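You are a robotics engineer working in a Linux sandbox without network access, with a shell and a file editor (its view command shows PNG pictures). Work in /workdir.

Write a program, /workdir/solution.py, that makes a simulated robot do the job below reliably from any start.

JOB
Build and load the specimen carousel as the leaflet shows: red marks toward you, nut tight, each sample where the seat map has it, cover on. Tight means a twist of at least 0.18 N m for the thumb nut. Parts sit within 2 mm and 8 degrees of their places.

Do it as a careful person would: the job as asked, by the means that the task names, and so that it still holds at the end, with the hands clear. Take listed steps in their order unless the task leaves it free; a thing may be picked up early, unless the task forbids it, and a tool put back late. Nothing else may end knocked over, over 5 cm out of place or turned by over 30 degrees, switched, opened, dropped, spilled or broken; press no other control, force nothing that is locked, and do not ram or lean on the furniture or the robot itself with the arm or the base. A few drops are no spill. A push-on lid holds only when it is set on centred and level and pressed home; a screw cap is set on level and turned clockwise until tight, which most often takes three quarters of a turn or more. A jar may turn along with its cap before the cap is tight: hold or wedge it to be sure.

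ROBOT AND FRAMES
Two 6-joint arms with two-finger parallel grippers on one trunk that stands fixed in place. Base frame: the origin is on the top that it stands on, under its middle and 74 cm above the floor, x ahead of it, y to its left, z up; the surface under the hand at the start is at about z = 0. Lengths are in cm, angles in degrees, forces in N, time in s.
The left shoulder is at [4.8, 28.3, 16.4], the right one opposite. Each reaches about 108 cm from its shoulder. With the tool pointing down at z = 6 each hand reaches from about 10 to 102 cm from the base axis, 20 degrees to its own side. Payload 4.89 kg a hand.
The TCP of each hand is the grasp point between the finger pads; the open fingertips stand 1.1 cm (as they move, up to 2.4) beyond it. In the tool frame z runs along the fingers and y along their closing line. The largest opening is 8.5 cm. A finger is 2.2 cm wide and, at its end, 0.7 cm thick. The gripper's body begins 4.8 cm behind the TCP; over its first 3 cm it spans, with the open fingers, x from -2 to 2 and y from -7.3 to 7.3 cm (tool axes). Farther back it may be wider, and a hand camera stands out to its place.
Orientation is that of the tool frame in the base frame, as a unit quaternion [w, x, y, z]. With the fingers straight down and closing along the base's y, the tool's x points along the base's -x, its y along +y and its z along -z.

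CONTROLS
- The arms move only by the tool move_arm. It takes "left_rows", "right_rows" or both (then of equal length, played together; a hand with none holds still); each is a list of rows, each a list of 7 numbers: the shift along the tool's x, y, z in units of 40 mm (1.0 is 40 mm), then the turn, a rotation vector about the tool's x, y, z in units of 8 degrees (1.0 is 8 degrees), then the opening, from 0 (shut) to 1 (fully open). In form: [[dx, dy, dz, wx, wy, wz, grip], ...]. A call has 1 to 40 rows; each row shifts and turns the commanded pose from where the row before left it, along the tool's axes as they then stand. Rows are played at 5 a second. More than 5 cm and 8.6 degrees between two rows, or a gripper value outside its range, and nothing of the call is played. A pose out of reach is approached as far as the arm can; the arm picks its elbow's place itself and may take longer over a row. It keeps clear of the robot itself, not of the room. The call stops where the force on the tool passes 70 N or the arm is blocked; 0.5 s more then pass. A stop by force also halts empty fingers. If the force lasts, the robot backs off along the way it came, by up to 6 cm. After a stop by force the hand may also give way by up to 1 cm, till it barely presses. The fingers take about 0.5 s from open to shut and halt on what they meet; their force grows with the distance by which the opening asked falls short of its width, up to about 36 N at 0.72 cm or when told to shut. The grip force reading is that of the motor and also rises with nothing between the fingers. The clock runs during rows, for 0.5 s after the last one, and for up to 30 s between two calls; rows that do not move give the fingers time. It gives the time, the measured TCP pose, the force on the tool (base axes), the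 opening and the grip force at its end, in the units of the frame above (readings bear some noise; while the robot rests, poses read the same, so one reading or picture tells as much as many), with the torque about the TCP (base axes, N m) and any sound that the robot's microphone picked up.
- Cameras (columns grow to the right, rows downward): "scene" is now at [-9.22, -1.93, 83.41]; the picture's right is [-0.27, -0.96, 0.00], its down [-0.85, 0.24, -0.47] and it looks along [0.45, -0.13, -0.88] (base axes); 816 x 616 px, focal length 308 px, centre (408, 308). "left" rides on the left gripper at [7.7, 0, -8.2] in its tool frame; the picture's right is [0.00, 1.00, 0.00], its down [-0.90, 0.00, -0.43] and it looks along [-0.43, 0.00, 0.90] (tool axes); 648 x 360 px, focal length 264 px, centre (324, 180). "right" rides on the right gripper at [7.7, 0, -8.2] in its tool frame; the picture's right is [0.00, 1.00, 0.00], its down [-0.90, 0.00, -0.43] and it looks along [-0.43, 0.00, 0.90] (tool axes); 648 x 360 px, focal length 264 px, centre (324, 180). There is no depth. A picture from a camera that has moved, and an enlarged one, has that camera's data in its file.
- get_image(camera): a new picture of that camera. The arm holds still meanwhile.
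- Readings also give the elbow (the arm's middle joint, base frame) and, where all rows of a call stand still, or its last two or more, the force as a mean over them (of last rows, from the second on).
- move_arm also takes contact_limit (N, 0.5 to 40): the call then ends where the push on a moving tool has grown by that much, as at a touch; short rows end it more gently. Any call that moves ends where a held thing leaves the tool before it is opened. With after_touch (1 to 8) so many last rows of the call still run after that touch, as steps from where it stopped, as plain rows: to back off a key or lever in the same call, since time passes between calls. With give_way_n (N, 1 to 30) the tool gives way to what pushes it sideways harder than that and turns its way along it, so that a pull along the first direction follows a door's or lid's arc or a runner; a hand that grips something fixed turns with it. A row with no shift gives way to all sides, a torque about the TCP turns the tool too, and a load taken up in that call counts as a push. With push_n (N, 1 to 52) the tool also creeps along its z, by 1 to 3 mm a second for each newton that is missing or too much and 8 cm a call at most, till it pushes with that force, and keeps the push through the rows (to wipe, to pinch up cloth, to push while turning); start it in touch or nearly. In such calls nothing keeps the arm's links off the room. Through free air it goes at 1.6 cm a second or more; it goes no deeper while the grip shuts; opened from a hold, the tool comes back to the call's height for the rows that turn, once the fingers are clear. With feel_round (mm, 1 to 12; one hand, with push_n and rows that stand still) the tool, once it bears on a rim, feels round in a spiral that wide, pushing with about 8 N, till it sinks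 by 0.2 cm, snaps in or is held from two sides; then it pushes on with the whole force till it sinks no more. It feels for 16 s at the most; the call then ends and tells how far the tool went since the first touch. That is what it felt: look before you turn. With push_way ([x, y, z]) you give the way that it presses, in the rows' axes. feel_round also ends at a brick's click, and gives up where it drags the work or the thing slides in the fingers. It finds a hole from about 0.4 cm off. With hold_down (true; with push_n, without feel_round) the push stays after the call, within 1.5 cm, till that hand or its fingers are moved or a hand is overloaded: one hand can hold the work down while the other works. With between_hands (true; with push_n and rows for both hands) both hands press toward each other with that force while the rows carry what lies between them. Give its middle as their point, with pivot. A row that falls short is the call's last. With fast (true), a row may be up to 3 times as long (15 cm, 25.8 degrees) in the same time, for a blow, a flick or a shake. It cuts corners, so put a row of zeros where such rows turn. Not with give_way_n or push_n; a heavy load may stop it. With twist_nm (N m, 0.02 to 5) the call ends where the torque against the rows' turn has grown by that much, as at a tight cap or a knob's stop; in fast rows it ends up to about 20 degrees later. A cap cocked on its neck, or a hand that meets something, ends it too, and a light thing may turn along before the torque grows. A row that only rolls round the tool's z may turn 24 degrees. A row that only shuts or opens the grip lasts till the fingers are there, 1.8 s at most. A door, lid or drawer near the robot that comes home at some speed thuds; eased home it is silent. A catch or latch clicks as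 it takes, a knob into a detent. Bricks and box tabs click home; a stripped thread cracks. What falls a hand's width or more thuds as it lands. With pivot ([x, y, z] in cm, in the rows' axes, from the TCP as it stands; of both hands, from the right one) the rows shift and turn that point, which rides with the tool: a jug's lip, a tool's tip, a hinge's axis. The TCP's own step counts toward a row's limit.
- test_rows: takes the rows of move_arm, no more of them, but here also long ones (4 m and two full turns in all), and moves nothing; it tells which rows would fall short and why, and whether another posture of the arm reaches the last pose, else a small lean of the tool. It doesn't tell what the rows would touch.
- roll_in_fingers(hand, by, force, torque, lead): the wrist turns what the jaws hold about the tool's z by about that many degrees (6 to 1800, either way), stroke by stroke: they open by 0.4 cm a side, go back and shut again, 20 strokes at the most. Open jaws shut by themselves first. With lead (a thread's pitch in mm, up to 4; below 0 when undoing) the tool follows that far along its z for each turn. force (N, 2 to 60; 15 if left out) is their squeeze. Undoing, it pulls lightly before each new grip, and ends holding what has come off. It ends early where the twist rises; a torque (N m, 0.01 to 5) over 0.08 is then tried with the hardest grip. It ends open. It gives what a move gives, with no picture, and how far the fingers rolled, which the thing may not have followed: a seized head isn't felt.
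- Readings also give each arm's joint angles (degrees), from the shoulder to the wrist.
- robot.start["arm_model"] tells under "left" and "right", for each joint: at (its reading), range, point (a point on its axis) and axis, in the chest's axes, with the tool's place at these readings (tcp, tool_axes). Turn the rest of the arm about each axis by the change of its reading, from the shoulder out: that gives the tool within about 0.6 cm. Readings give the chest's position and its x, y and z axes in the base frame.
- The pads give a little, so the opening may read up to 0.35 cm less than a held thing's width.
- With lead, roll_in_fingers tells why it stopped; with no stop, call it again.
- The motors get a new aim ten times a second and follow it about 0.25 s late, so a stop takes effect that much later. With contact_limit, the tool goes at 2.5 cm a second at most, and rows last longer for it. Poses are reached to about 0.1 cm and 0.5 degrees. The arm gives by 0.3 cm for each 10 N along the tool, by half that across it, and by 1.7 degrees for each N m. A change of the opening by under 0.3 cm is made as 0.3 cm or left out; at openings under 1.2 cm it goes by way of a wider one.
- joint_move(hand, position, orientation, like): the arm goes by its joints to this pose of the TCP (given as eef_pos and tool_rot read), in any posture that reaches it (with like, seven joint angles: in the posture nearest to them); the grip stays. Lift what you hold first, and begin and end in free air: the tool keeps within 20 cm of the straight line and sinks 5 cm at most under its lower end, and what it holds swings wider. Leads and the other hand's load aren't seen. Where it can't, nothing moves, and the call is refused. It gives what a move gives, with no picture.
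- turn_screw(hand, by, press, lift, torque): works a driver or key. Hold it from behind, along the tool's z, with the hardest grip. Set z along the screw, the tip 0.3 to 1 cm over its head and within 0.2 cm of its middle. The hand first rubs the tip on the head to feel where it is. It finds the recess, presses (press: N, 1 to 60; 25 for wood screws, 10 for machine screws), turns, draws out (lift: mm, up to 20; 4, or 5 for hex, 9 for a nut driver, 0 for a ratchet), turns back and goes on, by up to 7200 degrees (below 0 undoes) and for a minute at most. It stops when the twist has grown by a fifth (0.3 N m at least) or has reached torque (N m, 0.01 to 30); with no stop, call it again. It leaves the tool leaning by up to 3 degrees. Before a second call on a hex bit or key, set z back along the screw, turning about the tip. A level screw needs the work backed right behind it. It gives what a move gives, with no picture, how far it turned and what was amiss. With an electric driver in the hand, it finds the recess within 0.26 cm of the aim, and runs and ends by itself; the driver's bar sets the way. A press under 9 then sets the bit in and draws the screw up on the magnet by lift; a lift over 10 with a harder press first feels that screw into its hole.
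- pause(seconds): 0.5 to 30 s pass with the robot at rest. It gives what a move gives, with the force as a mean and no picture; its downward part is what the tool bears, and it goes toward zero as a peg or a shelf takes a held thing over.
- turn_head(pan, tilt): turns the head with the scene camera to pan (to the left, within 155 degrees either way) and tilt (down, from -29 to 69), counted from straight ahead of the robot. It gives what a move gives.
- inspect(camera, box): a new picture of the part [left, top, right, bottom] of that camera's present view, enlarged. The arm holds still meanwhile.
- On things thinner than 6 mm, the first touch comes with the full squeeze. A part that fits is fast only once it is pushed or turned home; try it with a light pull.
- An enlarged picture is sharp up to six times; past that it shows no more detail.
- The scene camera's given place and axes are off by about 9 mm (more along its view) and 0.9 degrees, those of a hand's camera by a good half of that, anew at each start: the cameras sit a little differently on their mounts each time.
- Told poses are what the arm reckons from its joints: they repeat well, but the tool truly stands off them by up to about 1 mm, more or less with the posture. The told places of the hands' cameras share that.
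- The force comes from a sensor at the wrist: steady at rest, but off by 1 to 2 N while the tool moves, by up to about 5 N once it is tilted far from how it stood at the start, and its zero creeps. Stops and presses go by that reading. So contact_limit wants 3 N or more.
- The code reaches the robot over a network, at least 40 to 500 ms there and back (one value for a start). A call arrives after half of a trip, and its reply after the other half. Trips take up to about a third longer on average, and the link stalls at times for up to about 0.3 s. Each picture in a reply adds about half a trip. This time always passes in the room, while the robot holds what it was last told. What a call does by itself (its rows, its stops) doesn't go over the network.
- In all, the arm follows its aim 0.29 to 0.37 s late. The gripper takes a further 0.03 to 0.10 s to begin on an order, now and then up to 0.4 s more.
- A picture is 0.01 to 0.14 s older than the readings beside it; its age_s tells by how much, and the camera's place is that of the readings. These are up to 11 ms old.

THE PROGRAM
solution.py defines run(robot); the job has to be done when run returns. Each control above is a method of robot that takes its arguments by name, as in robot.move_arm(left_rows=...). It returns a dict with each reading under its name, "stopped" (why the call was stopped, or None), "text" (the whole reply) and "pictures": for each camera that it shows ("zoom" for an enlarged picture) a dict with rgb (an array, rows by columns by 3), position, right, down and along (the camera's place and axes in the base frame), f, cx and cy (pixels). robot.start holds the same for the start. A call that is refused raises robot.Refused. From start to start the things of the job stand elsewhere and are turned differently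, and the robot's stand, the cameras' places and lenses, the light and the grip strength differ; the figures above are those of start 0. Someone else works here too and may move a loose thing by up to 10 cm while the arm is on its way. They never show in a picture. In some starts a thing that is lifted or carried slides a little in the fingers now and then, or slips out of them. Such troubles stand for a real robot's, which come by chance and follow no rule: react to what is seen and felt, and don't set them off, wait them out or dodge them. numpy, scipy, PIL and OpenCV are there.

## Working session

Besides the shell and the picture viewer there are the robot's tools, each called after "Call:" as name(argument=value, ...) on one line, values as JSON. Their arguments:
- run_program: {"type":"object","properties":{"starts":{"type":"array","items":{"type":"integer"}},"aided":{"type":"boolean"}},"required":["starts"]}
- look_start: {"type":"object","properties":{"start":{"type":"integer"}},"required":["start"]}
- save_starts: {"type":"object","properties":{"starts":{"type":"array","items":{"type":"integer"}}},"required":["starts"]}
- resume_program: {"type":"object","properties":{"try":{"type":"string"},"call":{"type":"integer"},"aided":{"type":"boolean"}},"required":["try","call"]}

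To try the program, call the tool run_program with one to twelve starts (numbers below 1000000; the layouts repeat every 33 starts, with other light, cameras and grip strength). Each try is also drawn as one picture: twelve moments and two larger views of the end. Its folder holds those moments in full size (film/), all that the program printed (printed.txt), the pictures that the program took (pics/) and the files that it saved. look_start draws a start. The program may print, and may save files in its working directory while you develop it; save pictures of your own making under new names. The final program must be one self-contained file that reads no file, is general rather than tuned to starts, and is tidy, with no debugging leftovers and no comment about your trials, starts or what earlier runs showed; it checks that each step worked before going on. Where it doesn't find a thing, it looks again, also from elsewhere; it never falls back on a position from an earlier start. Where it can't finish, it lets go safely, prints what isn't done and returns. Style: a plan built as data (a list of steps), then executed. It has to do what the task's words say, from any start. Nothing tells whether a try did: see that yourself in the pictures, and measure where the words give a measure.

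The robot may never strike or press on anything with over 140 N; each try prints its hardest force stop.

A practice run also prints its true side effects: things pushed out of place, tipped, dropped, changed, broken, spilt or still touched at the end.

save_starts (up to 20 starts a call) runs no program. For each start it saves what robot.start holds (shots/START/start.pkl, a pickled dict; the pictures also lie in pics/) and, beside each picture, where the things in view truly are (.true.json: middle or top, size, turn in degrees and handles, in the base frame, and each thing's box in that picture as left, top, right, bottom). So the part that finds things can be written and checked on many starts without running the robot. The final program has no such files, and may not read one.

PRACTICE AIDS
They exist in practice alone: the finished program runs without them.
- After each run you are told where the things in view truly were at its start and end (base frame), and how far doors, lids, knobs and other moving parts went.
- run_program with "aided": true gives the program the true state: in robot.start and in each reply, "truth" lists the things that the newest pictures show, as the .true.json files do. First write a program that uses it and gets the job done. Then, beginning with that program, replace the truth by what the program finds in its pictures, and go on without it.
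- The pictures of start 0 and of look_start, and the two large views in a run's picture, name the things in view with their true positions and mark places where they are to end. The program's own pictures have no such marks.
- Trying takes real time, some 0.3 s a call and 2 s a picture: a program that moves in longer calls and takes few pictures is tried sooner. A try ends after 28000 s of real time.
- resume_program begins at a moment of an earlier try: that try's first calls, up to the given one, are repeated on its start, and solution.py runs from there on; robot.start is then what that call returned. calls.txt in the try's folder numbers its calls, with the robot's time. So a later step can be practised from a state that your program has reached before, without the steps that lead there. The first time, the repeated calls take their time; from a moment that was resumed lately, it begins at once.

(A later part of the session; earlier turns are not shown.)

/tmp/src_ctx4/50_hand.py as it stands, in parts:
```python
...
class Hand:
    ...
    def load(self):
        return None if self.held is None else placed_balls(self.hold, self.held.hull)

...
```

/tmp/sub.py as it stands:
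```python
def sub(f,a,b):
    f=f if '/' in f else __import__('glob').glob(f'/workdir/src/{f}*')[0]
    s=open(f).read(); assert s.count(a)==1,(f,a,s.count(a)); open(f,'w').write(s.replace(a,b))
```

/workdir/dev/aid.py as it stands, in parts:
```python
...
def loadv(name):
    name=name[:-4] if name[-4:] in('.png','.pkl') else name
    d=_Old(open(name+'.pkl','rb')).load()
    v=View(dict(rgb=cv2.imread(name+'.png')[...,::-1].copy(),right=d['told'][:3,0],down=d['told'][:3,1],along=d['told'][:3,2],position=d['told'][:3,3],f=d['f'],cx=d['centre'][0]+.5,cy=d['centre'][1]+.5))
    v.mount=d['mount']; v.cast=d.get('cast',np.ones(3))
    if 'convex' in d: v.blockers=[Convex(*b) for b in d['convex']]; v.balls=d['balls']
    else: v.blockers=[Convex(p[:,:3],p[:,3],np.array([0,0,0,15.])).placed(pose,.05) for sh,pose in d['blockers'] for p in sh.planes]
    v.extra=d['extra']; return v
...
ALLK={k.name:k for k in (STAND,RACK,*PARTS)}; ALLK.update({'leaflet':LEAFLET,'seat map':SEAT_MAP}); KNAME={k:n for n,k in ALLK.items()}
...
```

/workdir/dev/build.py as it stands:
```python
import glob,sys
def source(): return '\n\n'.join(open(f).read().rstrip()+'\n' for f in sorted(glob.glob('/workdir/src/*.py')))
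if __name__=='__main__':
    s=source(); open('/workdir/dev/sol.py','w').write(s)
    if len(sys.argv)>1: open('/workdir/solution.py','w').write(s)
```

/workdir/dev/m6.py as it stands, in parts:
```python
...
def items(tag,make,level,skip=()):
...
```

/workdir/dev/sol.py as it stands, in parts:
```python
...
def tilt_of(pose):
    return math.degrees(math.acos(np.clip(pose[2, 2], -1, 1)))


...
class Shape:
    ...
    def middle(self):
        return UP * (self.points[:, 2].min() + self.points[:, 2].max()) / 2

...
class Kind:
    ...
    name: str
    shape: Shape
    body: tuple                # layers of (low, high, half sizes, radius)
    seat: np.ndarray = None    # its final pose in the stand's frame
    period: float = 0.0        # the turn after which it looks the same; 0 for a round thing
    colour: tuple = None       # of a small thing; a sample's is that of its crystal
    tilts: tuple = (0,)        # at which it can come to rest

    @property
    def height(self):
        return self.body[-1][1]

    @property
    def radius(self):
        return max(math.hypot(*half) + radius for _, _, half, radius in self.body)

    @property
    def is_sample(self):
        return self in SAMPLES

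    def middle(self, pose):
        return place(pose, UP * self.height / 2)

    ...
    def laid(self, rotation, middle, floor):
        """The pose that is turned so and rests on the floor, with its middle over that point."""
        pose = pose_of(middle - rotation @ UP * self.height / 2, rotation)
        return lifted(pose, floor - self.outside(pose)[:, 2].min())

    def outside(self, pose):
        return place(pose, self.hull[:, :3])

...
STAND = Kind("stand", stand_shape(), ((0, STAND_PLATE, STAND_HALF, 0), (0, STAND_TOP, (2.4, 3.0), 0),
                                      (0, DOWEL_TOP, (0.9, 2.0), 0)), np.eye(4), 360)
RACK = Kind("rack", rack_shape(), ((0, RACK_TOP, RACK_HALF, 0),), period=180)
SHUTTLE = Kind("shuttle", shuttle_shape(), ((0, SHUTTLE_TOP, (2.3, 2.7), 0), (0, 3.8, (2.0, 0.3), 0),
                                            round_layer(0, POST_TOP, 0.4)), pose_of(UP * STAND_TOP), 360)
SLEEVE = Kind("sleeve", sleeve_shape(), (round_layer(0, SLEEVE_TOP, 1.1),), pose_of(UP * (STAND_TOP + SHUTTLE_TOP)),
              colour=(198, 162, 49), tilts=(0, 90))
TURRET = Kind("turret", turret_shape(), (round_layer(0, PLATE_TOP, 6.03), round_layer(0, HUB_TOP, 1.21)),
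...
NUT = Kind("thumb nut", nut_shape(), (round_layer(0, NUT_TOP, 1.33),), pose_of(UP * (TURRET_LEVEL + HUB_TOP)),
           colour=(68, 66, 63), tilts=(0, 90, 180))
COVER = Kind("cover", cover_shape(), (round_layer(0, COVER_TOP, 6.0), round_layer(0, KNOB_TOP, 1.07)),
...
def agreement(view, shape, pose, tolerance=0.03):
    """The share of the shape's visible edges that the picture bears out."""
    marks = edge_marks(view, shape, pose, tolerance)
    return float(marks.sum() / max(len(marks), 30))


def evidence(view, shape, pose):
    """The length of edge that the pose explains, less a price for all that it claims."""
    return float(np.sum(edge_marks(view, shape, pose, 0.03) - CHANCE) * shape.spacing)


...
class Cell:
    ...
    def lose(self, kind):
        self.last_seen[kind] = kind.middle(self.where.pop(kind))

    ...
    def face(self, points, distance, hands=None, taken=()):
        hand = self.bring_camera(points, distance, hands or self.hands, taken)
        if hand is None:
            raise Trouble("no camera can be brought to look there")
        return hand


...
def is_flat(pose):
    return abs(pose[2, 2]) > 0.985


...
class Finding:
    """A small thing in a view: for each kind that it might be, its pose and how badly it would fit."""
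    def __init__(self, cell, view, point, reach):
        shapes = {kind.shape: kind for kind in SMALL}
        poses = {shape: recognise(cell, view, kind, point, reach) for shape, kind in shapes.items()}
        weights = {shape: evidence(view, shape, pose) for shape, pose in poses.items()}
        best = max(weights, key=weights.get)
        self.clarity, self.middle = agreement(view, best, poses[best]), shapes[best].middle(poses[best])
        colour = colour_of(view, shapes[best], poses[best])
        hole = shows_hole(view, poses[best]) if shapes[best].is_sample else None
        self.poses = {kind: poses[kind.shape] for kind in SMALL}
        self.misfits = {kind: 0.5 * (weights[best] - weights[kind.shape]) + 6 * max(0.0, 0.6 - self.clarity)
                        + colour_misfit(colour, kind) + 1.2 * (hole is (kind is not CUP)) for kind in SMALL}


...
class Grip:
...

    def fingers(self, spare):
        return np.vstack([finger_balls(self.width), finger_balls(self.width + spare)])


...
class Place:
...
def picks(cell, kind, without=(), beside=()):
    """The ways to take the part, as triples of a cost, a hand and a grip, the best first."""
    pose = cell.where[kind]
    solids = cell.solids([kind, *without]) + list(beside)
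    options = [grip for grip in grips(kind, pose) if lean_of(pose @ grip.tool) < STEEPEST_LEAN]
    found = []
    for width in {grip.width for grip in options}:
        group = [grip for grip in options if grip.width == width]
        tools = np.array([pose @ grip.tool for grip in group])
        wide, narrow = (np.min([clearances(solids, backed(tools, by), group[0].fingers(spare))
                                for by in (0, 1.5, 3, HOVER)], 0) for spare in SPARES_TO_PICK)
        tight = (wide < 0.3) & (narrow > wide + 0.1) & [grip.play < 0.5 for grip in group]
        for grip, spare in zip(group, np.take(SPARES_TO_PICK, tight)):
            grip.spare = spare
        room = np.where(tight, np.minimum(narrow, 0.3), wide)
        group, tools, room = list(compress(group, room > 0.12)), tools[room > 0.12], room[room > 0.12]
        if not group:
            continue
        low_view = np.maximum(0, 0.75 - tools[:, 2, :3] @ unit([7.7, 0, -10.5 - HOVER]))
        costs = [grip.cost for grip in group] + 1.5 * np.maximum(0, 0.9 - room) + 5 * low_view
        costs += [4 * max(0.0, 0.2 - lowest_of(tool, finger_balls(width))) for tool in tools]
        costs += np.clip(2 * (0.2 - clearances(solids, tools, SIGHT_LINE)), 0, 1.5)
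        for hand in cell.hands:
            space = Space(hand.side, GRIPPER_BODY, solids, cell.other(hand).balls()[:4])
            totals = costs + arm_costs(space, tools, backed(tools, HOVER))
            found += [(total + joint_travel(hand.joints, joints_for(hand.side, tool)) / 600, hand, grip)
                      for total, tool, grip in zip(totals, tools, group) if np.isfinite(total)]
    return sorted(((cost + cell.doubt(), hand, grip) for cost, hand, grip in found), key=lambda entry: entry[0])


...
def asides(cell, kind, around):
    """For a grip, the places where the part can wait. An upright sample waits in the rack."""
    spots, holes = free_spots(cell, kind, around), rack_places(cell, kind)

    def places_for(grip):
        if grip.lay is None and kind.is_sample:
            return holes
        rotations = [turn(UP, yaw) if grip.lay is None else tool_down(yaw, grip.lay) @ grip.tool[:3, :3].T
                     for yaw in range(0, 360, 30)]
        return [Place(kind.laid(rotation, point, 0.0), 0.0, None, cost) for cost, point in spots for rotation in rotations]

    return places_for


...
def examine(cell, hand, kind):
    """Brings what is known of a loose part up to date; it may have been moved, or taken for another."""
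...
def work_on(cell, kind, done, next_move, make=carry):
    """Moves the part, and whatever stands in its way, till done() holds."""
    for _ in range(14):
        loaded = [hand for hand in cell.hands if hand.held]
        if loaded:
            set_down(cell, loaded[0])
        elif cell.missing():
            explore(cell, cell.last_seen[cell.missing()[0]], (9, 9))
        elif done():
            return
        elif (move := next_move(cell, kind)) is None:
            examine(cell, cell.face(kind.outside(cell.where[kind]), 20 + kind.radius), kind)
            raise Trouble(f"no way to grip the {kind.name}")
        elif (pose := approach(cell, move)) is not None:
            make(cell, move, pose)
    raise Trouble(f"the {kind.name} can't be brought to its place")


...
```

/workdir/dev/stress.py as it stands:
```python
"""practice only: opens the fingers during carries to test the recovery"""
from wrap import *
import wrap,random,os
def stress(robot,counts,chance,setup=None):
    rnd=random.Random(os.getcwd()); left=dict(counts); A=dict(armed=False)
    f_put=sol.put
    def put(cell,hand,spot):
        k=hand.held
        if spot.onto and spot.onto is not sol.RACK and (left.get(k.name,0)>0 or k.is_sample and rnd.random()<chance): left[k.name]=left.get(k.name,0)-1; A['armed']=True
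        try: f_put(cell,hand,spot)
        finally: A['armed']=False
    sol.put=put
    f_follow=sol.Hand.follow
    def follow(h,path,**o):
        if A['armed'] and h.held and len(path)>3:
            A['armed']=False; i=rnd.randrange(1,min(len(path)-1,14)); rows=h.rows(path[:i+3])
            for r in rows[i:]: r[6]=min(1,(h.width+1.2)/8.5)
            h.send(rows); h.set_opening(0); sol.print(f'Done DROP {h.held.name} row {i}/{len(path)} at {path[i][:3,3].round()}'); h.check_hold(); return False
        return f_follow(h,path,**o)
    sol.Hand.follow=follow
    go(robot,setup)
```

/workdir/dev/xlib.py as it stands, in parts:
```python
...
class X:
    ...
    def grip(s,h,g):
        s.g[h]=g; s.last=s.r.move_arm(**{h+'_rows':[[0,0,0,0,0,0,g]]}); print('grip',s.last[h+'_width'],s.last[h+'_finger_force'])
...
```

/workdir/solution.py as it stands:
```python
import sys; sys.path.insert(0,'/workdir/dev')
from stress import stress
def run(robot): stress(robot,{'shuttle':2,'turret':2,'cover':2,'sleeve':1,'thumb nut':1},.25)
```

```bash
cd /workdir/dev; export OMP_NUM_THREADS=1; sed -n 72,138p ../runs/056_start46/log.txt | grep -v "examine\|measure\|TRUE" | cut -c1-170; cat sub.py
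```

```text
[459] ## Done DROP thumb nut row 9/11 at [75.  5. 13.]
[459] ## Setback: the thumb nut slipped out of the fingers
[460] explore ['thumb nut'] [74.5  4.6 12.8]
[463] found [('thumb nut', [78.6, 1.9, 7.5], 180)]
[463] MOVE thumb nut left [78.6  1.9  7.5] tilt 180 pitch 139 cost 0.6 -> [83. 22.  2.]
[500] lower -0.02 xy [0.02 0.06] F [-0.1  0.4  4. ]
[503] MOVE thumb nut left [83.6 22.2  1.4] tilt 100 pitch 90 cost 5.0 -> [83. 22.  2.]
[522] lower -0.04 xy [ 0.04 -0.  ] F [0.2 0.6 0.8]
[525] MOVE thumb nut left [83.6 22.1  1.4] tilt 100 pitch 90 cost 5.0 -> [83. 22.  2.]
[544] lower -0.04 xy [0.06 0.03] F [0.2 0.4 0.1]
[547] MOVE thumb nut left [83.6 22.1  1.4] tilt 100 pitch 90 cost 5.0 -> [83. 22.  2.]
[566] lower -0.02 xy [0.02 0.05] F [0.3 0.9 0.8]
[568] MOVE thumb nut left [83.6 22.2  1.4] tilt 100 pitch 90 cost 5.0 -> [83. 22.  2.]
[590] lower -0.14 xy [-0.01  0.04] F [0.9 0.8 0.6]
[592] MOVE thumb nut left [83.6 22.1  1.3] tilt 100 pitch 90 cost 5.0 -> [83. 22.  2.]
[597] MOVE thumb nut left [83.6 22.2  1.3] tilt 89 pitch 90 cost 5.0 -> [83. 22.  1.]
[619] lower -0.00 xy [-0.03  0.04] F [0.6 0.6 0.3]
[622] MOVE thumb nut left [83.6 22.1  1.3] tilt 89 pitch 90 cost 5.0 -> [83. 22.  1.]
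[626] MOVE thumb nut left [83.7 22.3  1.3] tilt 89 pitch 90 cost 5.0 -> [83. 22.  1.]
[647] lower -0.03 xy [ 0.07 -0.01] F [0.5 1.1 0.4]
[650] MOVE thumb nut left [83.6 22.1  1.3] tilt 90 pitch 90 cost 5.0 -> [83. 23.  1.]
[670] lower 0.01 xy [ 0.01 -0.04] F [0.5 0.3 0.4]
[673] MOVE thumb nut left [83.6 22.1  1.3] tilt 90 pitch 90 cost 5.0 -> [83. 23.  1.]
[677] MOVE thumb nut left [83.6 22.1  1.3] tilt 91 pitch 90 cost 5.0 -> [83. 22.  1.]
[700] lower 0.04 xy [0.04 0.04] F [0.3 0.3 0.6]
[703] MOVE thumb nut left [83.6 22.1  1.4] tilt 91 pitch 90 cost 5.0 -> [83. 22.  1.]
[721] lower -0.00 xy [-0.01  0.01] F [0.8 0.4 0.7]
[724] ## Setback: the thumb nut can't be brought to its place
[724] MOVE thumb nut left [83.6 22.1  1.3] tilt 90 pitch 90 cost 5.0 -> [83. 22.  1.]
[743] lower -0.06 xy [0.05 0.  ] F [0.4 0.3 0.4]
[746] MOVE thumb nut left [83.6 22.1  1.3] tilt 90 pitch 90 cost 5.0 -> [83. 22.  1.]
[766] lower -0.02 xy [-0.    0.02] F [ 0.6 -0.1  0.5]
[769] MOVE thumb nut left [83.6 22.1  1.3] tilt 90 pitch 90 cost 5.0 -> [83. 22.  1.]
[772] MOVE thumb nut left [83.9 21.9  1.3] tilt 92 pitch 51 cost 0.4 -> [84. 22.  0.]
[799] lower 0.08 xy [ 0.05 -0.03] F [1.8 1.1 1.4]
[802] MOVE thumb nut left [83.6 22.1  1. ] tilt 15 pitch 0 cost 0.0 -> turret
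[805] MOVE thumb nut left [83.5 22.2  0.6] tilt 0 pitch 0 cost 0.0 -> turret
[827] hold v088_hthumbnut tool-frame d [-0.04  0.02  0.07] r [-0.1 -0.3 -0. ] ag 0.81 w 2.49
[832] lower 0.70 xy [-0.02  0.02] F [-0.3  0.7  0.6]
[1000] STOP left the twist at the wrist rose to the torque asked for w 3.81
[1002] ## Done: screw the thumb nut tight
[1002] MOVE beam current cup left [83.3  4.7  1. ] tilt 0 pitch 0 cost 0.0 -> turret
[1008] ## Setback: the beam current cup isn't where it was
def sub(f,a,b):
    f=f if '/' in f else __import__('glob').glob(f'/workdir/src/{f}*')[0]
    s=open(f).read(); assert s.count(a)==1,(f,a,s.count(a)); open(f,'w').write(s.replace(a,b))
```

```bash
cd /workdir/dev; export OMP_NUM_THREADS=1; python3 - <<'E'
from sub import sub
sub('80','''    def fingers(self, spare):''','''    @property
    def is_rough(self):
        return self.play > 0.5

    def fingers(self, spare):''')
sub('80',"[grip.play < 0.5 for grip in group]","[not grip.is_rough for grip in group]")
sub('80','''    """For a grip, the places where the part can wait. An upright sample waits in the rack."""''',
'''    """For a grip, the places where the part can wait.

    An upright sample waits in the rack. What only a rough grip could take is laid at random, to offer a better one.
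    """''')
sub('80','''        return [Place(kind.laid(rotation, point, 0.0), 0.0, None, cost) for cost, point in spots for rotation in rotations]''',
'''        whims = 2 * grip.is_rough * (cell.dice.random((len(spots), 1)) + cell.dice.random(len(rotations)))
        return [Place(kind.laid(rotation, point, 0.0), 0.0, None, cost + whim)
                for (cost, point), row in zip(spots, whims) for rotation, whim in zip(rotations, row)]''')
sub('20',"tilts=(0, 90))","tilts=(0, 35, 90))")
sub('20',"tilts=(0, 90, 180))","tilts=(0, 35, 90, 145, 180))")
sub('70','''        weights = {shape: evidence(view, shape, pose) for shape, pose in poses.items()}
        best = max(weights, key=weights.get)
        self.clarity, self.middle = agreement(view, best, poses[best]), shapes[best].middle(poses[best])
''','''        weights, shares = ({shape: rate(view, shape, pose) for shape, pose in poses.items()} for rate in (evidence, agreement))
        best = max(weights, key=weights.get)
        self.clarity, self.middle = shares[best], shapes[best].middle(poses[best])
''')
sub('70',"6 * max(0.0, 0.6 - self.clarity)","6 * max(0.0, 0.6 - shares[kind.shape])")
sub('85','''            examine(cell, cell.face(kind.outside(cell.where[kind]), 20 + kind.radius), kind)
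''','''            examine(cell, cell.face(kind.outside(cell.where[kind]), 20 + kind.radius), kind)
            if cell.setbacks % 3 == 2 and kind in cell.where:
                cell.lose(kind)
''')
E
python3 build.py; ls; cat ../dev/dbg.py | head -30; ls ../runs/056_start38/v*sleeve* | tail -4; tail -12 ../runs/056_start38/log.txt | cut -c1-150
```

```text
__pycache__
aid.py
build.py
bundle.py
cal.pkl
cal.py
chk.py
col.py
data.py
dbg.py
dims.pkl
dims2.pkl
exp1.py
fake.py
fallback_053.py
feas.py
m1.py
m2.py
m3.py
m4.py
m5.py
m6.py
m7.py
mont.py
odd.py
sol.py
stress.py
stub.py
sub.py
t1.py
t10.py
t2.py
t3.py
t4.py
t5.py
t6.py
t7.py
t8.py
t9.py
vs.py
wrap.py
xlib.py
zs.py
import sys,json,glob,pickle,os
sys.path.insert(0,'/workdir/dev')
import build; open('/workdir/dev/sol.py','w').write(build.source())
from aid import *
np.set_printoptions(suppress=True,precision=3,linewidth=170)
def loadpic(f):
    f=f[:-4] if f.endswith('.png') else f
    d=json.load(open(f+'.json')); d['rgb']=cv2.imread(f+'.png')[...,::-1]; return d
def overlay(view,items,crop=None,zoom=1,flip=False):
    im=cv2.resize(view.rgb.astype(np.uint8)[...,::-1],None,fx=zoom,fy=zoom,interpolation=cv2.INTER_CUBIC)
    for shape,pose in items:
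        P,T=view.visible_edges(shape,pose)
        for u in (view.project(P)+0.5)*zoom-0.5: cv2.circle(im,tuple(int(round(a*16)) for a in u),8*(1 if zoom<2 else 2),(0,255,0),-1,cv2.LINE_AA,4)
    if crop is not None:
        P,w,h=crop; u=(view.project(P)*zoom); im=cv2.getRectSubPix(im,(w,h),tuple(map(float,u)))
    return im
def label(im,t):
    im=im.copy(); cv2.putText(im,t,(3,13),0,0.42,(0,0,0),3); cv2.putText(im,t,(3,13),0,0.42,(255,255,0),1); return im
def mont(ims,cols,out='/tmp/m0.png'):
    H=max(i.shape[0] for i in ims); W=max(i.shape[1] for i in ims)
    M=np.zeros((-(-len(ims)//cols)*H,cols*W,3),np.uint8)
    for k,im in enumerate(ims): M[k//cols*H:k//cols*H+im.shape[0],k%cols*W:k%cols*W+im.shape[1]]=im
    cv2.imwrite(out,M)
def truth(s):
    T={}
    for c in ['scene','left','right']:
        for t in json.load(open(f'/workdir/shots/{s}/pics/000_{c}.true.json'))['things']: T[t['name']]=t
    return T
../runs/056_start38/v227_esleeve.pkl
../runs/056_start38/v227_esleeve.png
../runs/056_start38/v274_esleeve.pkl
../runs/056_start38/v274_esleeve.png
[1458] found [('sleeve', [20.3, -14.4, 1.2], 106)]
[1458] MOVE sleeve left [ 20.3 -14.4   1.2] tilt 106 pitch 90 cost 5.6 -> [ 11. -17.   1.]
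[1473] examine v227_esleeve GONE thum:2.3 grap:2.5
[1473] ## Setback: the sleeve isn't where it was
[1473] explore ['sleeve'] [ 20.3 -14.4   1.2]
[1694] ## Setback: not to be found: sleeve
[1694] explore ['sleeve'] [ 20.3 -14.4   1.2]
[1740] found [('sleeve', [20.4, -14.5, 1.2], 103)]
[1740] MOVE sleeve right [ 20.4 -14.5   1.2] tilt 103 pitch 90 cost 8.9 -> [ 39. -33.   1.]
[1746] examine v274_esleeve GONE mala:1.6 rhod:1.6
[1746] ## Setback: the sleeve isn't where it was
[1751] ## Not done: put the sleeve on the post; put the turret on the post; screw the thumb nut tight; put the beam current cup in seat 1; put the gar
```

```bash
cd /workdir/dev; export OMP_NUM_THREADS=1; python3 - <<'E'
from sub import sub
sub('70','''    if kind in cell.last_seen and kind in (SHUTTLE''','''    poses = [pose for pose, start in zip(poses, rough) if is_flat(pose) == is_flat(start)]
    if kind in cell.last_seen and kind in (SHUTTLE''')
E
python3 build.py; cat > /tmp/r1.py <<'E'
import sys; sys.path.insert(0,'/workdir/dev')
from dbg import *
import types
def cellof(run):
    W=pickle.load(open(run+'/where.pkl','rb'))
    return types.SimpleNamespace(where={STAND:W['stand'],RACK:W['rack']} if 'rack' in W else {STAND:W['stand']},last_seen={},mounted=[])
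for run in sorted(glob.glob('/workdir/runs/05[046]_*')):
    c=cellof(run); out=[]
    for f in (sorted(glob.glob(run+'/v*_esleeve.pkl'))[:(6 if run.endswith('056_start38') else 1)]+sorted(glob.glob(run+'/v*_ethumbnut.pkl'))[:1]):
        v=loadv(f); e=v.extra; k=ALLK[e['kind']]
        F=Finding(c,v,k.middle(e['guess']),0.7); b=min(F.misfits,key=F.misfits.get)
        out.append(f"{os.path.basename(f)[1:8]} {b.name[:5]} {F.misfits[b]:.1f} t{tilt_of(F.poses[k]):.0f}/{-1 if e['pose'] is None else tilt_of(e['pose']):.0f} {F.clarity:.2f}")
    print(run[-11:],' | '.join(out))
E
python3 /tmp/r1.py
```

```text
50_start131 043_esl sleev 0.5 t0/0 0.88 | 051_eth thumb 0.2 t0/0 0.87
50_start133 
050_start52 031_esl sleev 0.6 t0/0 0.88 | 039_eth thumb 0.3 t0/0 0.87
050_start54 033_esl sleev 0.2 t0/0 0.87 | 041_eth thumb 0.1 t0/0 0.86
050_start57 041_esl sleev 0.4 t0/0 0.87 | 049_eth thumb 0.1 t0/0 0.80
050_start58 029_esl sleev 0.6 t0/0 0.85 | 037_eth thumb 0.7 t0/0 0.70
54_start164 
054_start61 045_esl sleev 0.2 t0/0 0.85 | 032_eth thumb 0.4 t0/0 0.88
054_start62 034_esl sleev 0.6 t0/0 0.87 | 058_eth thumb 0.7 t0/0 0.76
054_start63 039_esl sleev 1.1 t0/0 0.83 | 047_eth thumb 0.9 t0/0 0.74
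054_start64 053_esl sleev 0.5 t0/0 0.90 | 061_eth thumb 1.0 t0/0 0.74
056_start38 033_esl sleev 0.5 t0/0 0.84 | 062_esl sleev 0.7 t30/0 0.80 | 063_esl sleev 0.7 t43/-1 0.91 | 074_esl sleev 1.2 t43/-1 0.90 | 083_esl sleev 0.9 t43/-1 0.92 | 125_esl sleev 1.0 t43/0 0.88
056_start46 047_esl sleev 0.2 t0/0 0.85 | 064_eth thumb 0.9 t0/0 0.81
056_start48 029_esl sleev 0.2 t0/0 0.85 | 045_eth thumb 0.2 t0/0 0.83
056_start52 035_esl sleev 0.4 t0/0 0.89 | 050_eth thumb 0.3 t0/0 0.88
```

```bash
cd /workdir; cp dev/stub.py solution.py; cat solution.py
```

```text
import sys; sys.path.insert(0,'/workdir/dev')
from wrap import go
def run(robot): go(robot)
```

Call:
run_program(starts=[197,230,199,232])

```text
start 197: the program ran to its end; ended at 1058 s after 538 calls; force stops 0; side effects: none; picture: runs/057_start197/film.png
truly, at the start (base frame, cm): stage shuttle middle [35.9, -0.2, 2.8], turned -80.0 degrees; height sleeve middle [39.9, -15.7, 0.6], turned 106.0 degrees; stub turret middle [27.0, -33.1, 1.0], turned -154.0 degrees; beam current cup middle [44.5, -14.9, 1.0], turned -78.0 degrees; garnet sample middle [20.2, -14.2, 1.0], turned 97.0 degrees; alumina sample middle [28.4, 32.5, 1.0], turned 10.0 degrees; malachite sample middle [14.6, 22.7, 1.0], turned -13.0 degrees; sulphur sample middle [16.5, -3.0, 1.0], turned -58.0 degrees; graphite sample middle [43.3, -5.1, 1.0], turned -146.0 degrees; rhodonite sample middle [20.4, 10.0, 1.9], turned -25.0 degrees; azurite sample middle [9.8, -9.8, 1.0], turned -37.0 degrees; carnelian sample middle [8.7, 21.4, 1.0], turned 10.0 degrees; fluorite sample middle [10.4, 2.7, 1.0], turned 88.0 degrees; dust cover middle [38.8, 16.6, 2.7], turned -6.0 degrees; thumb nut middle [40.8, -20.8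, 0.6], turned 153.0 degrees; seat map middle [57.5, 19.6, 12.8], turned -91.0 degrees
truly, at the end (base frame, cm): stage shuttle middle [25.5, -4.5, 6.3], turned -89.0 degrees; height sleeve middle [25.5, -4.5, 5.5], turned -153.0 degrees; stub turret middle [25.5, -4.5, 7.1], turned -89.0 degrees; beam current cup middle [21.2, -4.6, 7.2], turned -74.0 degrees; garnet sample middle [22.1, -7.1, 7.2], turned 149.0 degrees; alumina sample middle [24.3, -8.6, 7.2], turned -20.0 degrees; malachite sample middle [26.9, -8.6, 7.2], turned -1.0 degrees; sulphur sample middle [29.0, -7.0, 7.2], turned -89.0 degrees; graphite sample middle [29.8, -4.4, 7.2], turned -71.0 degrees; rhodonite sample middle [29.0, -2.0, 7.2], turned 92.0 degrees; azurite sample middle [26.8, -0.4, 7.2], turned 128.0 degrees; carnelian sample middle [24.2, -0.4, 7.2], turned -1.0 degrees; fluorite sample middle [22.0, -2.1, 7.2], turned 152.0 degrees; dust cover middle [25.6, -4.5, 9.0], turned -5.0 degrees; thumb nut middle [25.5, -4.5, 8.7], turned 145.0 degrees; stub storage block middle [25.7, 14.3, 0.8], turned -108.0 degrees
END cpu 208 t 1058

start 230: the program ran to its end; ended at 925 s after 475 calls; force stops 0; side effects: none; picture: runs/057_start230/film.png
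truly, at the start (base frame, cm): stage shuttle middle [35.9, -0.2, 2.8], turned -80.0 degrees; height sleeve middle [39.9, -15.7, 0.6], turned 106.0 degrees; stub turret middle [27.0, -33.1, 1.0], turned -154.0 degrees; beam current cup middle [44.5, -14.9, 1.0], turned -78.0 degrees; garnet sample middle [20.2, -14.2, 1.0], turned 97.0 degrees; alumina sample middle [28.4, 32.5, 1.0], turned 10.0 degrees; malachite sample middle [14.6, 22.7, 1.0], turned -13.0 degrees; sulphur sample middle [16.5, -3.0, 1.0], turned -58.0 degrees; graphite sample middle [43.3, -5.1, 1.0], turned -146.0 degrees; rhodonite sample middle [20.4, 10.0, 1.9], turned -25.0 degrees; azurite sample middle [9.8, -9.8, 1.0], turned -37.0 degrees; carnelian sample middle [8.7, 21.4, 1.0], turned 10.0 degrees; fluorite sample middle [10.4, 2.7, 1.0], turned 88.0 degrees; dust cover middle [38.8, 16.6, 2.7], turned -6.0 degrees; thumb nut middle [40.8, -20.8, 0.6], turned 153.0 degrees; leaflet middle [57.3, -15.7, 13.3], turned -89.0 degrees
truly, at the end (base frame, cm): stage shuttle middle [25.5, -4.5, 6.3], turned -90.0 degrees; stub turret middle [25.5, -4.5, 7.1], turned -89.0 degrees; beam current cup middle [21.2, -4.6, 7.2], turned -61.0 degrees; garnet sample middle [22.0, -7.1, 7.2], turned 151.0 degrees; alumina sample middle [24.2, -8.6, 7.2], turned 71.0 degrees; malachite sample middle [26.8, -8.6, 7.2], turned 1.0 degrees; sulphur sample middle [29.0, -7.0, 7.2], turned 128.0 degrees; graphite sample middle [29.8, -4.5, 7.2], turned -116.0 degrees; rhodonite sample middle [28.9, -1.9, 7.2], turned 1.0 degrees; azurite sample middle [26.7, -0.4, 7.2], turned 127.0 degrees; carnelian sample middle [24.1, -0.4, 7.2], turned -2.0 degrees; fluorite sample middle [22.0, -2.0, 7.2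], turned 151.0 degrees; dust cover middle [25.4, -4.5, 9.0], turned -5.0 degrees; thumb nut middle [25.5, -4.5, 8.7], turned 144.0 degrees; stub storage block middle [25.0, 15.2, 0.8], turned -97.0 degrees; leaflet middle [57.3, -15.7, 13.3], turned -89.0 degrees
END cpu 170 t 925

start 199: the program ran to its end; ended at 1345 s after 669 calls; force stops 0; side effects: none; picture: runs/057_start199/film.png
truly, at the start (base frame, cm): stage shuttle middle [41.7, -10.7, 2.8], turned 6.0 degrees; height sleeve middle [29.0, -27.3, 0.6], turned -5.0 degrees; stub turret middle [25.5, -38.7, 1.0], turned 14.0 degrees; beam current cup middle [36.2, 19.5, 1.0], turned -102.0 degrees; garnet sample middle [25.5, -22.4, 1.0], turned -138.0 degrees; alumina sample middle [40.9, 20.8, 1.0], turned 106.0 degrees; malachite sample middle [35.6, 28.8, 1.0], turned -59.0 degrees; sulphur sample middle [26.5, 9.5, 1.9], turned 177.0 degrees; graphite sample middle [38.3, -2.2, 1.0], turned 163.0 degrees; rhodonite sample middle [17.0, -7.5, 1.0], turned -75.0 degrees; azurite sample middle [13.4, -12.9, 1.0], turned 82.0 degrees; carnelian sample middle [43.6, -2.3, 1.0], turned 43.0 degrees; fluorite sample middle [27.2, -0.4, 1.0], turned -109.0 degrees; dust cover middle [40.0, 7.5, 2.7], turned -90.0 degrees; thumb nut middle [34.8, -21.5, 0.6], turned 72.0 degrees; seat map middle [57.5, 17.8, 12.8], turned -90.0 degrees
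truly, at the end (base frame, cm): stage shuttle middle [25.5, -9.5, 6.3], turned -90.0 degrees; stub turret middle [25.5, -9.5, 7.1], turned -92.0 degrees; beam current cup middle [21.2, -9.3, 7.2], turned -150.0 degrees; garnet sample middle [21.9, -11.9, 7.2], turned -92.0 degrees; alumina sample middle [24.0, -13.5, 7.2], turned 90.0 degrees; malachite sample middle [26.6, -13.6, 7.2], turned -93.0 degrees; sulphur sample middle [28.8, -12.1, 7.2], turned -162.0 degrees; graphite sample middle [29.7, -9.6, 7.2], turned 175.0 degrees; rhodonite sample middle [29.0, -7.1, 7.2], turned -1.0 degrees; azurite sample middle [27.0, -5.4, 7.2], turned -18.0 degrees; carnelian sample middle [24.3, -5.3, 7.2], turned 87.0 degrees; fluorite sample middle [22.1, -6.8, 7.2], turned 148.0 degrees; dust cover middle [25.4, -9.4, 9.0], turned -122.0 degrees; thumb nut middle [25.5, -9.5, 8.7], turned 92.0 degrees; stub storage block middle [26.8, 11.6, 0.8], turned -94.0 degrees; leaflet middle [57.4, -19.5, 13.3], turned -90.0 degrees
[614] the sulphur can't be brought to its place
[734] the shuttle doesn't show in the fingers
END cpu 252 t 1345

start 232: the program ran to its end; ended at 1569 s after 722 calls; force stops 0; side effects: none; picture: runs/057_start232/film.png
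truly, at the start (base frame, cm): stage shuttle middle [41.7, -10.7, 2.8], turned 6.0 degrees; height sleeve middle [29.0, -27.3, 0.6], turned -5.0 degrees; stub turret middle [25.5, -38.7, 1.0], turned 14.0 degrees; beam current cup middle [36.2, 19.5, 1.0], turned -102.0 degrees; garnet sample middle [25.5, -22.4, 1.0], turned -138.0 degrees; alumina sample middle [40.9, 20.9, 1.0], turned 106.0 degrees; malachite sample middle [35.6, 28.8, 1.0], turned -59.0 degrees; sulphur sample middle [26.5, 9.5, 1.9], turned 177.0 degrees; graphite sample middle [38.3, -2.2, 1.0], turned 163.0 degrees; rhodonite sample middle [17.0, -7.5, 1.0], turned -75.0 degrees; carnelian sample middle [43.6, -2.2, 1.0], turned 43.0 degrees; fluorite sample middle [27.2, -0.4, 1.0], turned -109.0 degrees; dust cover middle [40.0, 7.5, 2.7], turned -90.0 degrees; thumb nut middle [34.8, -21.5, 0.6], turned 72.0 degrees; leaflet middle [57.4, -19.5, 13.3], turned -90.0 degrees; seat map middle [57.5, 17.8, 12.8], turned -90.0 degrees
truly, at the end (base frame, cm): stage shuttle middle [25.5, -9.5, 6.3], turned -90.0 degrees; height sleeve middle [25.5, -9.6, 5.5], turned -118.0 degrees; stub turret middle [25.5, -9.5, 7.1], turned -90.0 degrees; beam current cup middle [21.2, -9.5, 7.2], turned -148.0 degrees; garnet sample middle [22.1, -12.0, 7.2], turned -150.0 degrees; alumina sample middle [24.2, -13.6, 7.2], turned 93.0 degrees; malachite sample middle [26.9, -13.6, 7.2], turned -91.0 degrees; sulphur sample middle [29.0, -12.0, 7.2], turned -89.0 degrees; graphite sample middle [29.8, -9.5, 7.2], turned -150.0 degrees; rhodonite sample middle [29.0, -7.0, 7.2], turned -179.0 degrees; azurite sample middle [26.9, -5.4, 7.2], turned 52.0 degrees; carnelian sample middle [24.2, -5.4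, 7.2], turned 90.0 degrees; fluorite sample middle [22.0, -7.0, 7.2], turned -90.0 degrees; dust cover middle [25.5, -9.5, 9.0], turned -119.0 degrees; thumb nut middle [25.5, -9.5, 8.7], turned 48.0 degrees; stub storage block middle [27.2, 12.1, 0.8], turned -95.0 degrees
[683] the sulphur can't be brought to its place
[729] the fluorite isn't where it was
[901] the sleeve slipped out of the fingers
END cpu 330 t 1568
```

```bash
cd /workdir/dev; for r in 057_start199 057_start232 057_start197 057_start230; do echo == $r; awk '/find the parts/{p=1} p{print} /loosen jammed/{exit}' ../runs/$r/log.txt | grep "WRIGGLED\|Setback\|STOP\|SOUND" | cut -c1-110; done
```

```text
== 057_start199
[148] STOP right stopped in row 5 (left hand): the held thing left the tool; the commanded pose is now the mea
[148] WRIGGLED way [ 1.93 -1.9  -0.  ] at [27.24  8.87  4.58] w 1.54 F [-0.5 -0.2 -0.1] []
[223] WRIGGLED way [ 1.86 -1.56 -0.  ] at [27.96  8.65  4.55] w 1.47 F [-4.8  4.5  0. ] []
[300] WRIGGLED way [ 1.69 -1.36 -0.  ] at [28.6   8.33  4.56] w 1.54 F [-7.5  4.5 -0.2] []
[301] STOP left stopped in row 3 (left hand): the held thing left the tool; the commanded pose is now the meas
[375] WRIGGLED way [ 1.45 -1.09 -0.  ] at [28.72  8.09  4.5 ] w 1.47 F [-6.8  6.6 -1.1] []
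[376] STOP left stopped in row 3 (left hand): the held thing left the tool; the commanded pose is now the meas
[457] WRIGGLED way [ 1.15 -0.95 -0.  ] at [28.96  7.86  4.6 ] w 1.54 F [-7.1  6.4 -1.1] []
[458] STOP left stopped in row 3 (left hand): the held thing left the tool; the commanded pose is now the meas
[528] WRIGGLED way [ 0.78 -0.68 -0.  ] at [29.06  7.31  4.55] w 1.47 F [-5.2  6.5 -1.3] []
[529] STOP left stopped in row 3 (left hand): the held thing left the tool; the commanded pose is now the meas
[603] WRIGGLED way [ 0.45 -0.42 -0.  ] at [29.57  6.97  4.63] w 1.54 F [-0.9 -1.3  1.7] []
[614] ## Setback: the sulphur can't be brought to its place
== 057_start232
[164] WRIGGLED way [ 1.94 -1.82 -0.  ] at [27.4   8.66  4.6 ] w 1.51 F [-6.   6.7 -0.3] []
[165] STOP left stopped in row 3 (left hand): the held thing left the tool; the commanded pose is now the meas
[247] WRIGGLED way [ 1.84 -1.4  -0.  ] at [28.36  8.59  4.56] w 1.48 F [-7.   6.5 -0.3] []
[248] STOP left stopped in row 3 (left hand): the held thing left the tool; the commanded pose is now the meas
[328] WRIGGLED way [ 1.35 -1.44 -0.  ] at [28.55  7.88  4.63] w 1.48 F [-5.5  6.8  0.8] []
[330] STOP left stopped in row 3 (left hand): the held thing left the tool; the commanded pose is now the meas
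[408] WRIGGLED way [ 1.25 -1.   -0.  ] at [28.64  7.7   4.59] w 1.48 F [-9.5  4.6  0.5] []
[410] STOP left stopped in row 3 (left hand): the held thing left the tool; the commanded pose is now the meas
[493] WRIGGLED way [ 0.95 -0.88 -0.  ] at [29.28  7.72  4.64] w 1.51 F [-7.1  6.8  0.5] []
[495] STOP left stopped in row 2 (left hand): the held thing left the tool; the commanded pose is now the meas
[582] WRIGGLED way [ 0.68 -0.5  -0.  ] at [29.06  7.33  4.57] w 1.51 F [-7.9  7.7  0.6] []
[583] STOP left stopped in row 3 (left hand): the held thing left the tool; the commanded pose is now the meas
[641] STOP right stopped in row 15 (left hand): the held thing left the tool; the commanded pose is now the me
[654] STOP right stopped in row 7 (left hand): the held thing left the tool; the commanded pose is now the mea
[662] WRIGGLED way [ 0.31 -0.29 -0.  ] at [29.23  7.06  4.54] w 1.51 F [1.1 3.7 0.3] []
[683] ## Setback: the sulphur can't be brought to its place
== 057_start197
[190] WRIGGLED way [ 1.03  0.95 -0.  ] at [21.23 10.7   4.53] w 1.2 F [-8.1 -8.5  0.4] []
[191] STOP left stopped in row 4 (left hand): the held thing left the tool; the commanded pose is now the meas
[259] WRIGGLED way [ 0.87  0.49 -0.  ] at [21.72 10.87  4.54] w 1.16 F [-5.2 -7.2  4.2] []
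[260] STOP left stopped in row 2 (left hand): the held thing left the tool; the commanded pose is now the meas
[349] WRIGGLED way [ 0.54 -1.54  0.  ] at [21.76  9.1   4.6 ] w 1.16 F [1.4 5.4 0.6] []
[350] STOP left stopped in row 3 (left hand): the held thing left the tool; the commanded pose is now the meas
[444] WRIGGLED way [ 0.55  0.65 -0.  ] at [23.07 12.37  4.6 ] w 1.2 F [-4.9 -5.8  0.1] []
[445] STOP left stopped in row 3 (left hand): the held thing left the tool; the commanded pose is now the meas
== 057_start230
[153] WRIGGLED way [ 1.02  0.97 -0.  ] at [21.38 10.72  4.62] w 1.21 F [-8.1 -5.5  0.9] []
[154] STOP left stopped in row 4 (left hand): the held thing left the tool; the commanded pose is now the meas
[231] WRIGGLED way [ 0.85  0.47 -0.  ] at [22.3  10.72  4.54] w 1.21 F [-7.9 -6.9  3.1] []
[232] STOP left stopped in row 3 (left hand): the held thing left the tool; the commanded pose is now the meas
[300] WRIGGLED way [ 0.39  0.29 -0.  ] at [22.44 10.98  4.56] w 1.16 F [ -4.8 -11.    2.5] []
[302] STOP left stopped in row 2 (left hand): the held thing left the tool; the commanded pose is now the meas
```

```bash
cd /workdir/runs; for d in 0[2-5]*; do if [ -f $d/log.txt ] && ! grep -q DROP $d/log.txt; then grep -A3 "slipped out" $d/log.txt | tr '\n' ' ' | sed 's/\[[0-9]*\] ## Setback: the /\n/g; s/slipped out of the fingers//g' | grep -v '^$' | sed "s/^/$d /; s/\[[0-9]*\] //g; s/explore \['[a-z ]*'\]//; s/found \[('[a-z ]*',/->/" | cut -c1-110; fi; done 2>/dev/null | grep -v '^$'; echo; cat 0[2-5]*/printed.txt | grep -v "^END\|^Done" | sed 's/^\[[0-9]*\] //; s/Setback: //' | grep -c . ; for d in 03[2-4]* 043* 050* 05[347]*; do grep -h "## Setback" $d/log.txt 2>/dev/null| sed 's/^\[[0-9]*\] ## Setback: //'; done | sed -E 's/(beam current cup|garnet|alumina|malachite|sulphur|graphite|rhodonite|azurite|carnelian|fluorite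)/S/g; s/[0-9.]+ cm/N/' | sort | uniq -c | sort -rn | head -30
```

```text
028_start9 ## the azurite ; trying again  [34.1 -2.4  9.3] -> [35.6, -0.9, 1.1], 107)] ## Done: clear the stan
032_start36 rhodonite   [93.6 -7.3  4.7] -> [93.8, -6.9, 1.0], 2)] MOVE rhodonite right [93.8 -6.9  1. ] tilt 
033_start55 sleeve   [ 36.2 -23.6  13.2] -> [27.7, -22.2, 0.6], 0)] MOVE sleeve left [ 27.7 -22.2   0.6] tilt 
033_start55 azurite   [11.1 15.2  4.6] -> [11.0, 15.2, 1.0], 0)] MOVE azurite right [11.  15.2  1. ] tilt 0 pi
033_start55 carnelian   [ 38.  -36.6   8.1] -> [33.2, -39.7, 1.1], 110)] MOVE carnelian right [ 33.2 -39.7   1
033_start55 carnelian   [ 34.5 -36.4   4.5] -> [35.8, -33.0, 1.1], 111)] MOVE carnelian right [ 35.8 -33.    1
034_start41 shuttle   [17.7 -3.4  9. ] -> [8.2, -12.2, 2.8], 0)] MOVE shuttle right [  8.2 -12.2   2.8] tilt 0
034_start41 sleeve   [ 38.4 -19.8  12.3] -> [37.8, -20.6, 0.6], 0)] MOVE sleeve right [ 37.8 -20.6   0.6] tilt
034_start67 sulphur   [27.6  6.  15. ] -> [27.0, 9.5, 1.9], 0)] MOVE sulphur left [27.   9.5  1.9] tilt 0 pitc
034_start67 sulphur   [27.   9.5 14.1] -> [26.6, 9.2, 1.9], 0)] MOVE sulphur left [26.6  9.2  1.9] tilt 0 pitc
034_start67 sulphur   [29.2 -3.3 15.4] -> [47.9, -29.3, 1.0], 90)] examine v156_esulphur GONE beam:1.8 alum:2.
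036_start65 rhodonite  explore ['rack', 'rhodonite'] [24.  15.1  0.9] -> [52.7, 18.8, 0.9], 0), ('rhodonite', 
036_start67 sulphur   [23.6  2.8  6.8] -> [26.6, 9.5, 1.9], 0)] 
043_start51 carnelian   [18.5 15.5 21.9] -> [23.5, 28.9, 1.1], 109)] MOVE carnelian left [23.5 28.9  1.1] tilt
043_start66 cover   [38.6 14.  13.1] -> [40.0, 15.2, 2.7], 0)] MOVE cover right [40.  15.2  2.7] tilt 0 pitch 
043_start98 sleeve   [41.9 -9.7  4.3] -> [41.8, -9.9, 0.6], 0)] MOVE sleeve right [41.8 -9.9  0.6] tilt 0 pitc
050_start131 rhodonite  explore ['rack', 'rhodonite'] [20.8 16.6  0.9] -> [24.5, 13.8, 0.9], 0), ('rhodonite',
050_start131 rhodonite   [28.6 -1.  11.7] -> [26.8, 2.4, 0.9], 39)] examine v161_erhodonite GONE mala:4.1 rhod
050_start54 cover   [39.2 18.3  8.2] -> [39.9, 18.7, 2.7], 0)] MOVE cover left [39.9 18.7  2.7] tilt 0 pitch 0
054_start62 sleeve   [ 30.8 -30.   13.7] -> [28.4, -37.0, 1.1], 90)] MOVE sleeve right [ 28.4 -37.    1.1] til
054_start63 fluorite   [31.4 -8.2 14.2] -> [35.9, -11.3, 1.0], 105)] MOVE fluorite left [ 35.9 -11.3   1. ] ti
057_start232 sleeve   [ 29.1 -27.   13.7] -> [28.1, -28.6, 1.1], 90)] MOVE sleeve left [ 28.1 -28.6   1.1] til

775
     30 no way to grip the S
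     21 the S isn't where it was
     13 no camera can be brought to look there
     12 the other hand can't get at the rack
     11 the S slipped out of the fingers
     10 the S can't be brought to its place
      5 the sleeve slipped out of the fingers
      5 the fingers met something on their way to the S
      5 the S doesn't show in the fingers
      4 not to be found: S
      3 the fingers shut to N on the S
      3 the S sits badly in the fingers
      2 the shuttle isn't where it was
      2 the shuttle doesn't show in the fingers
      2 the cover slipped out of the fingers
      2 the S doesn't go in
      1 the turret sits badly in the fingers
      1 the turret isn't where it was
      1 the turret doesn't show where it should
      1 the sleeve isn't where it was
      1 the shuttle slipped out of the fingers
      1 the right arm was stopped on its way
      1 the rack doesn't show where it should
      1 the left arm was stopped on its way
      1 the fingers shut to N on the turret
      1 the S isn't in its seat
```

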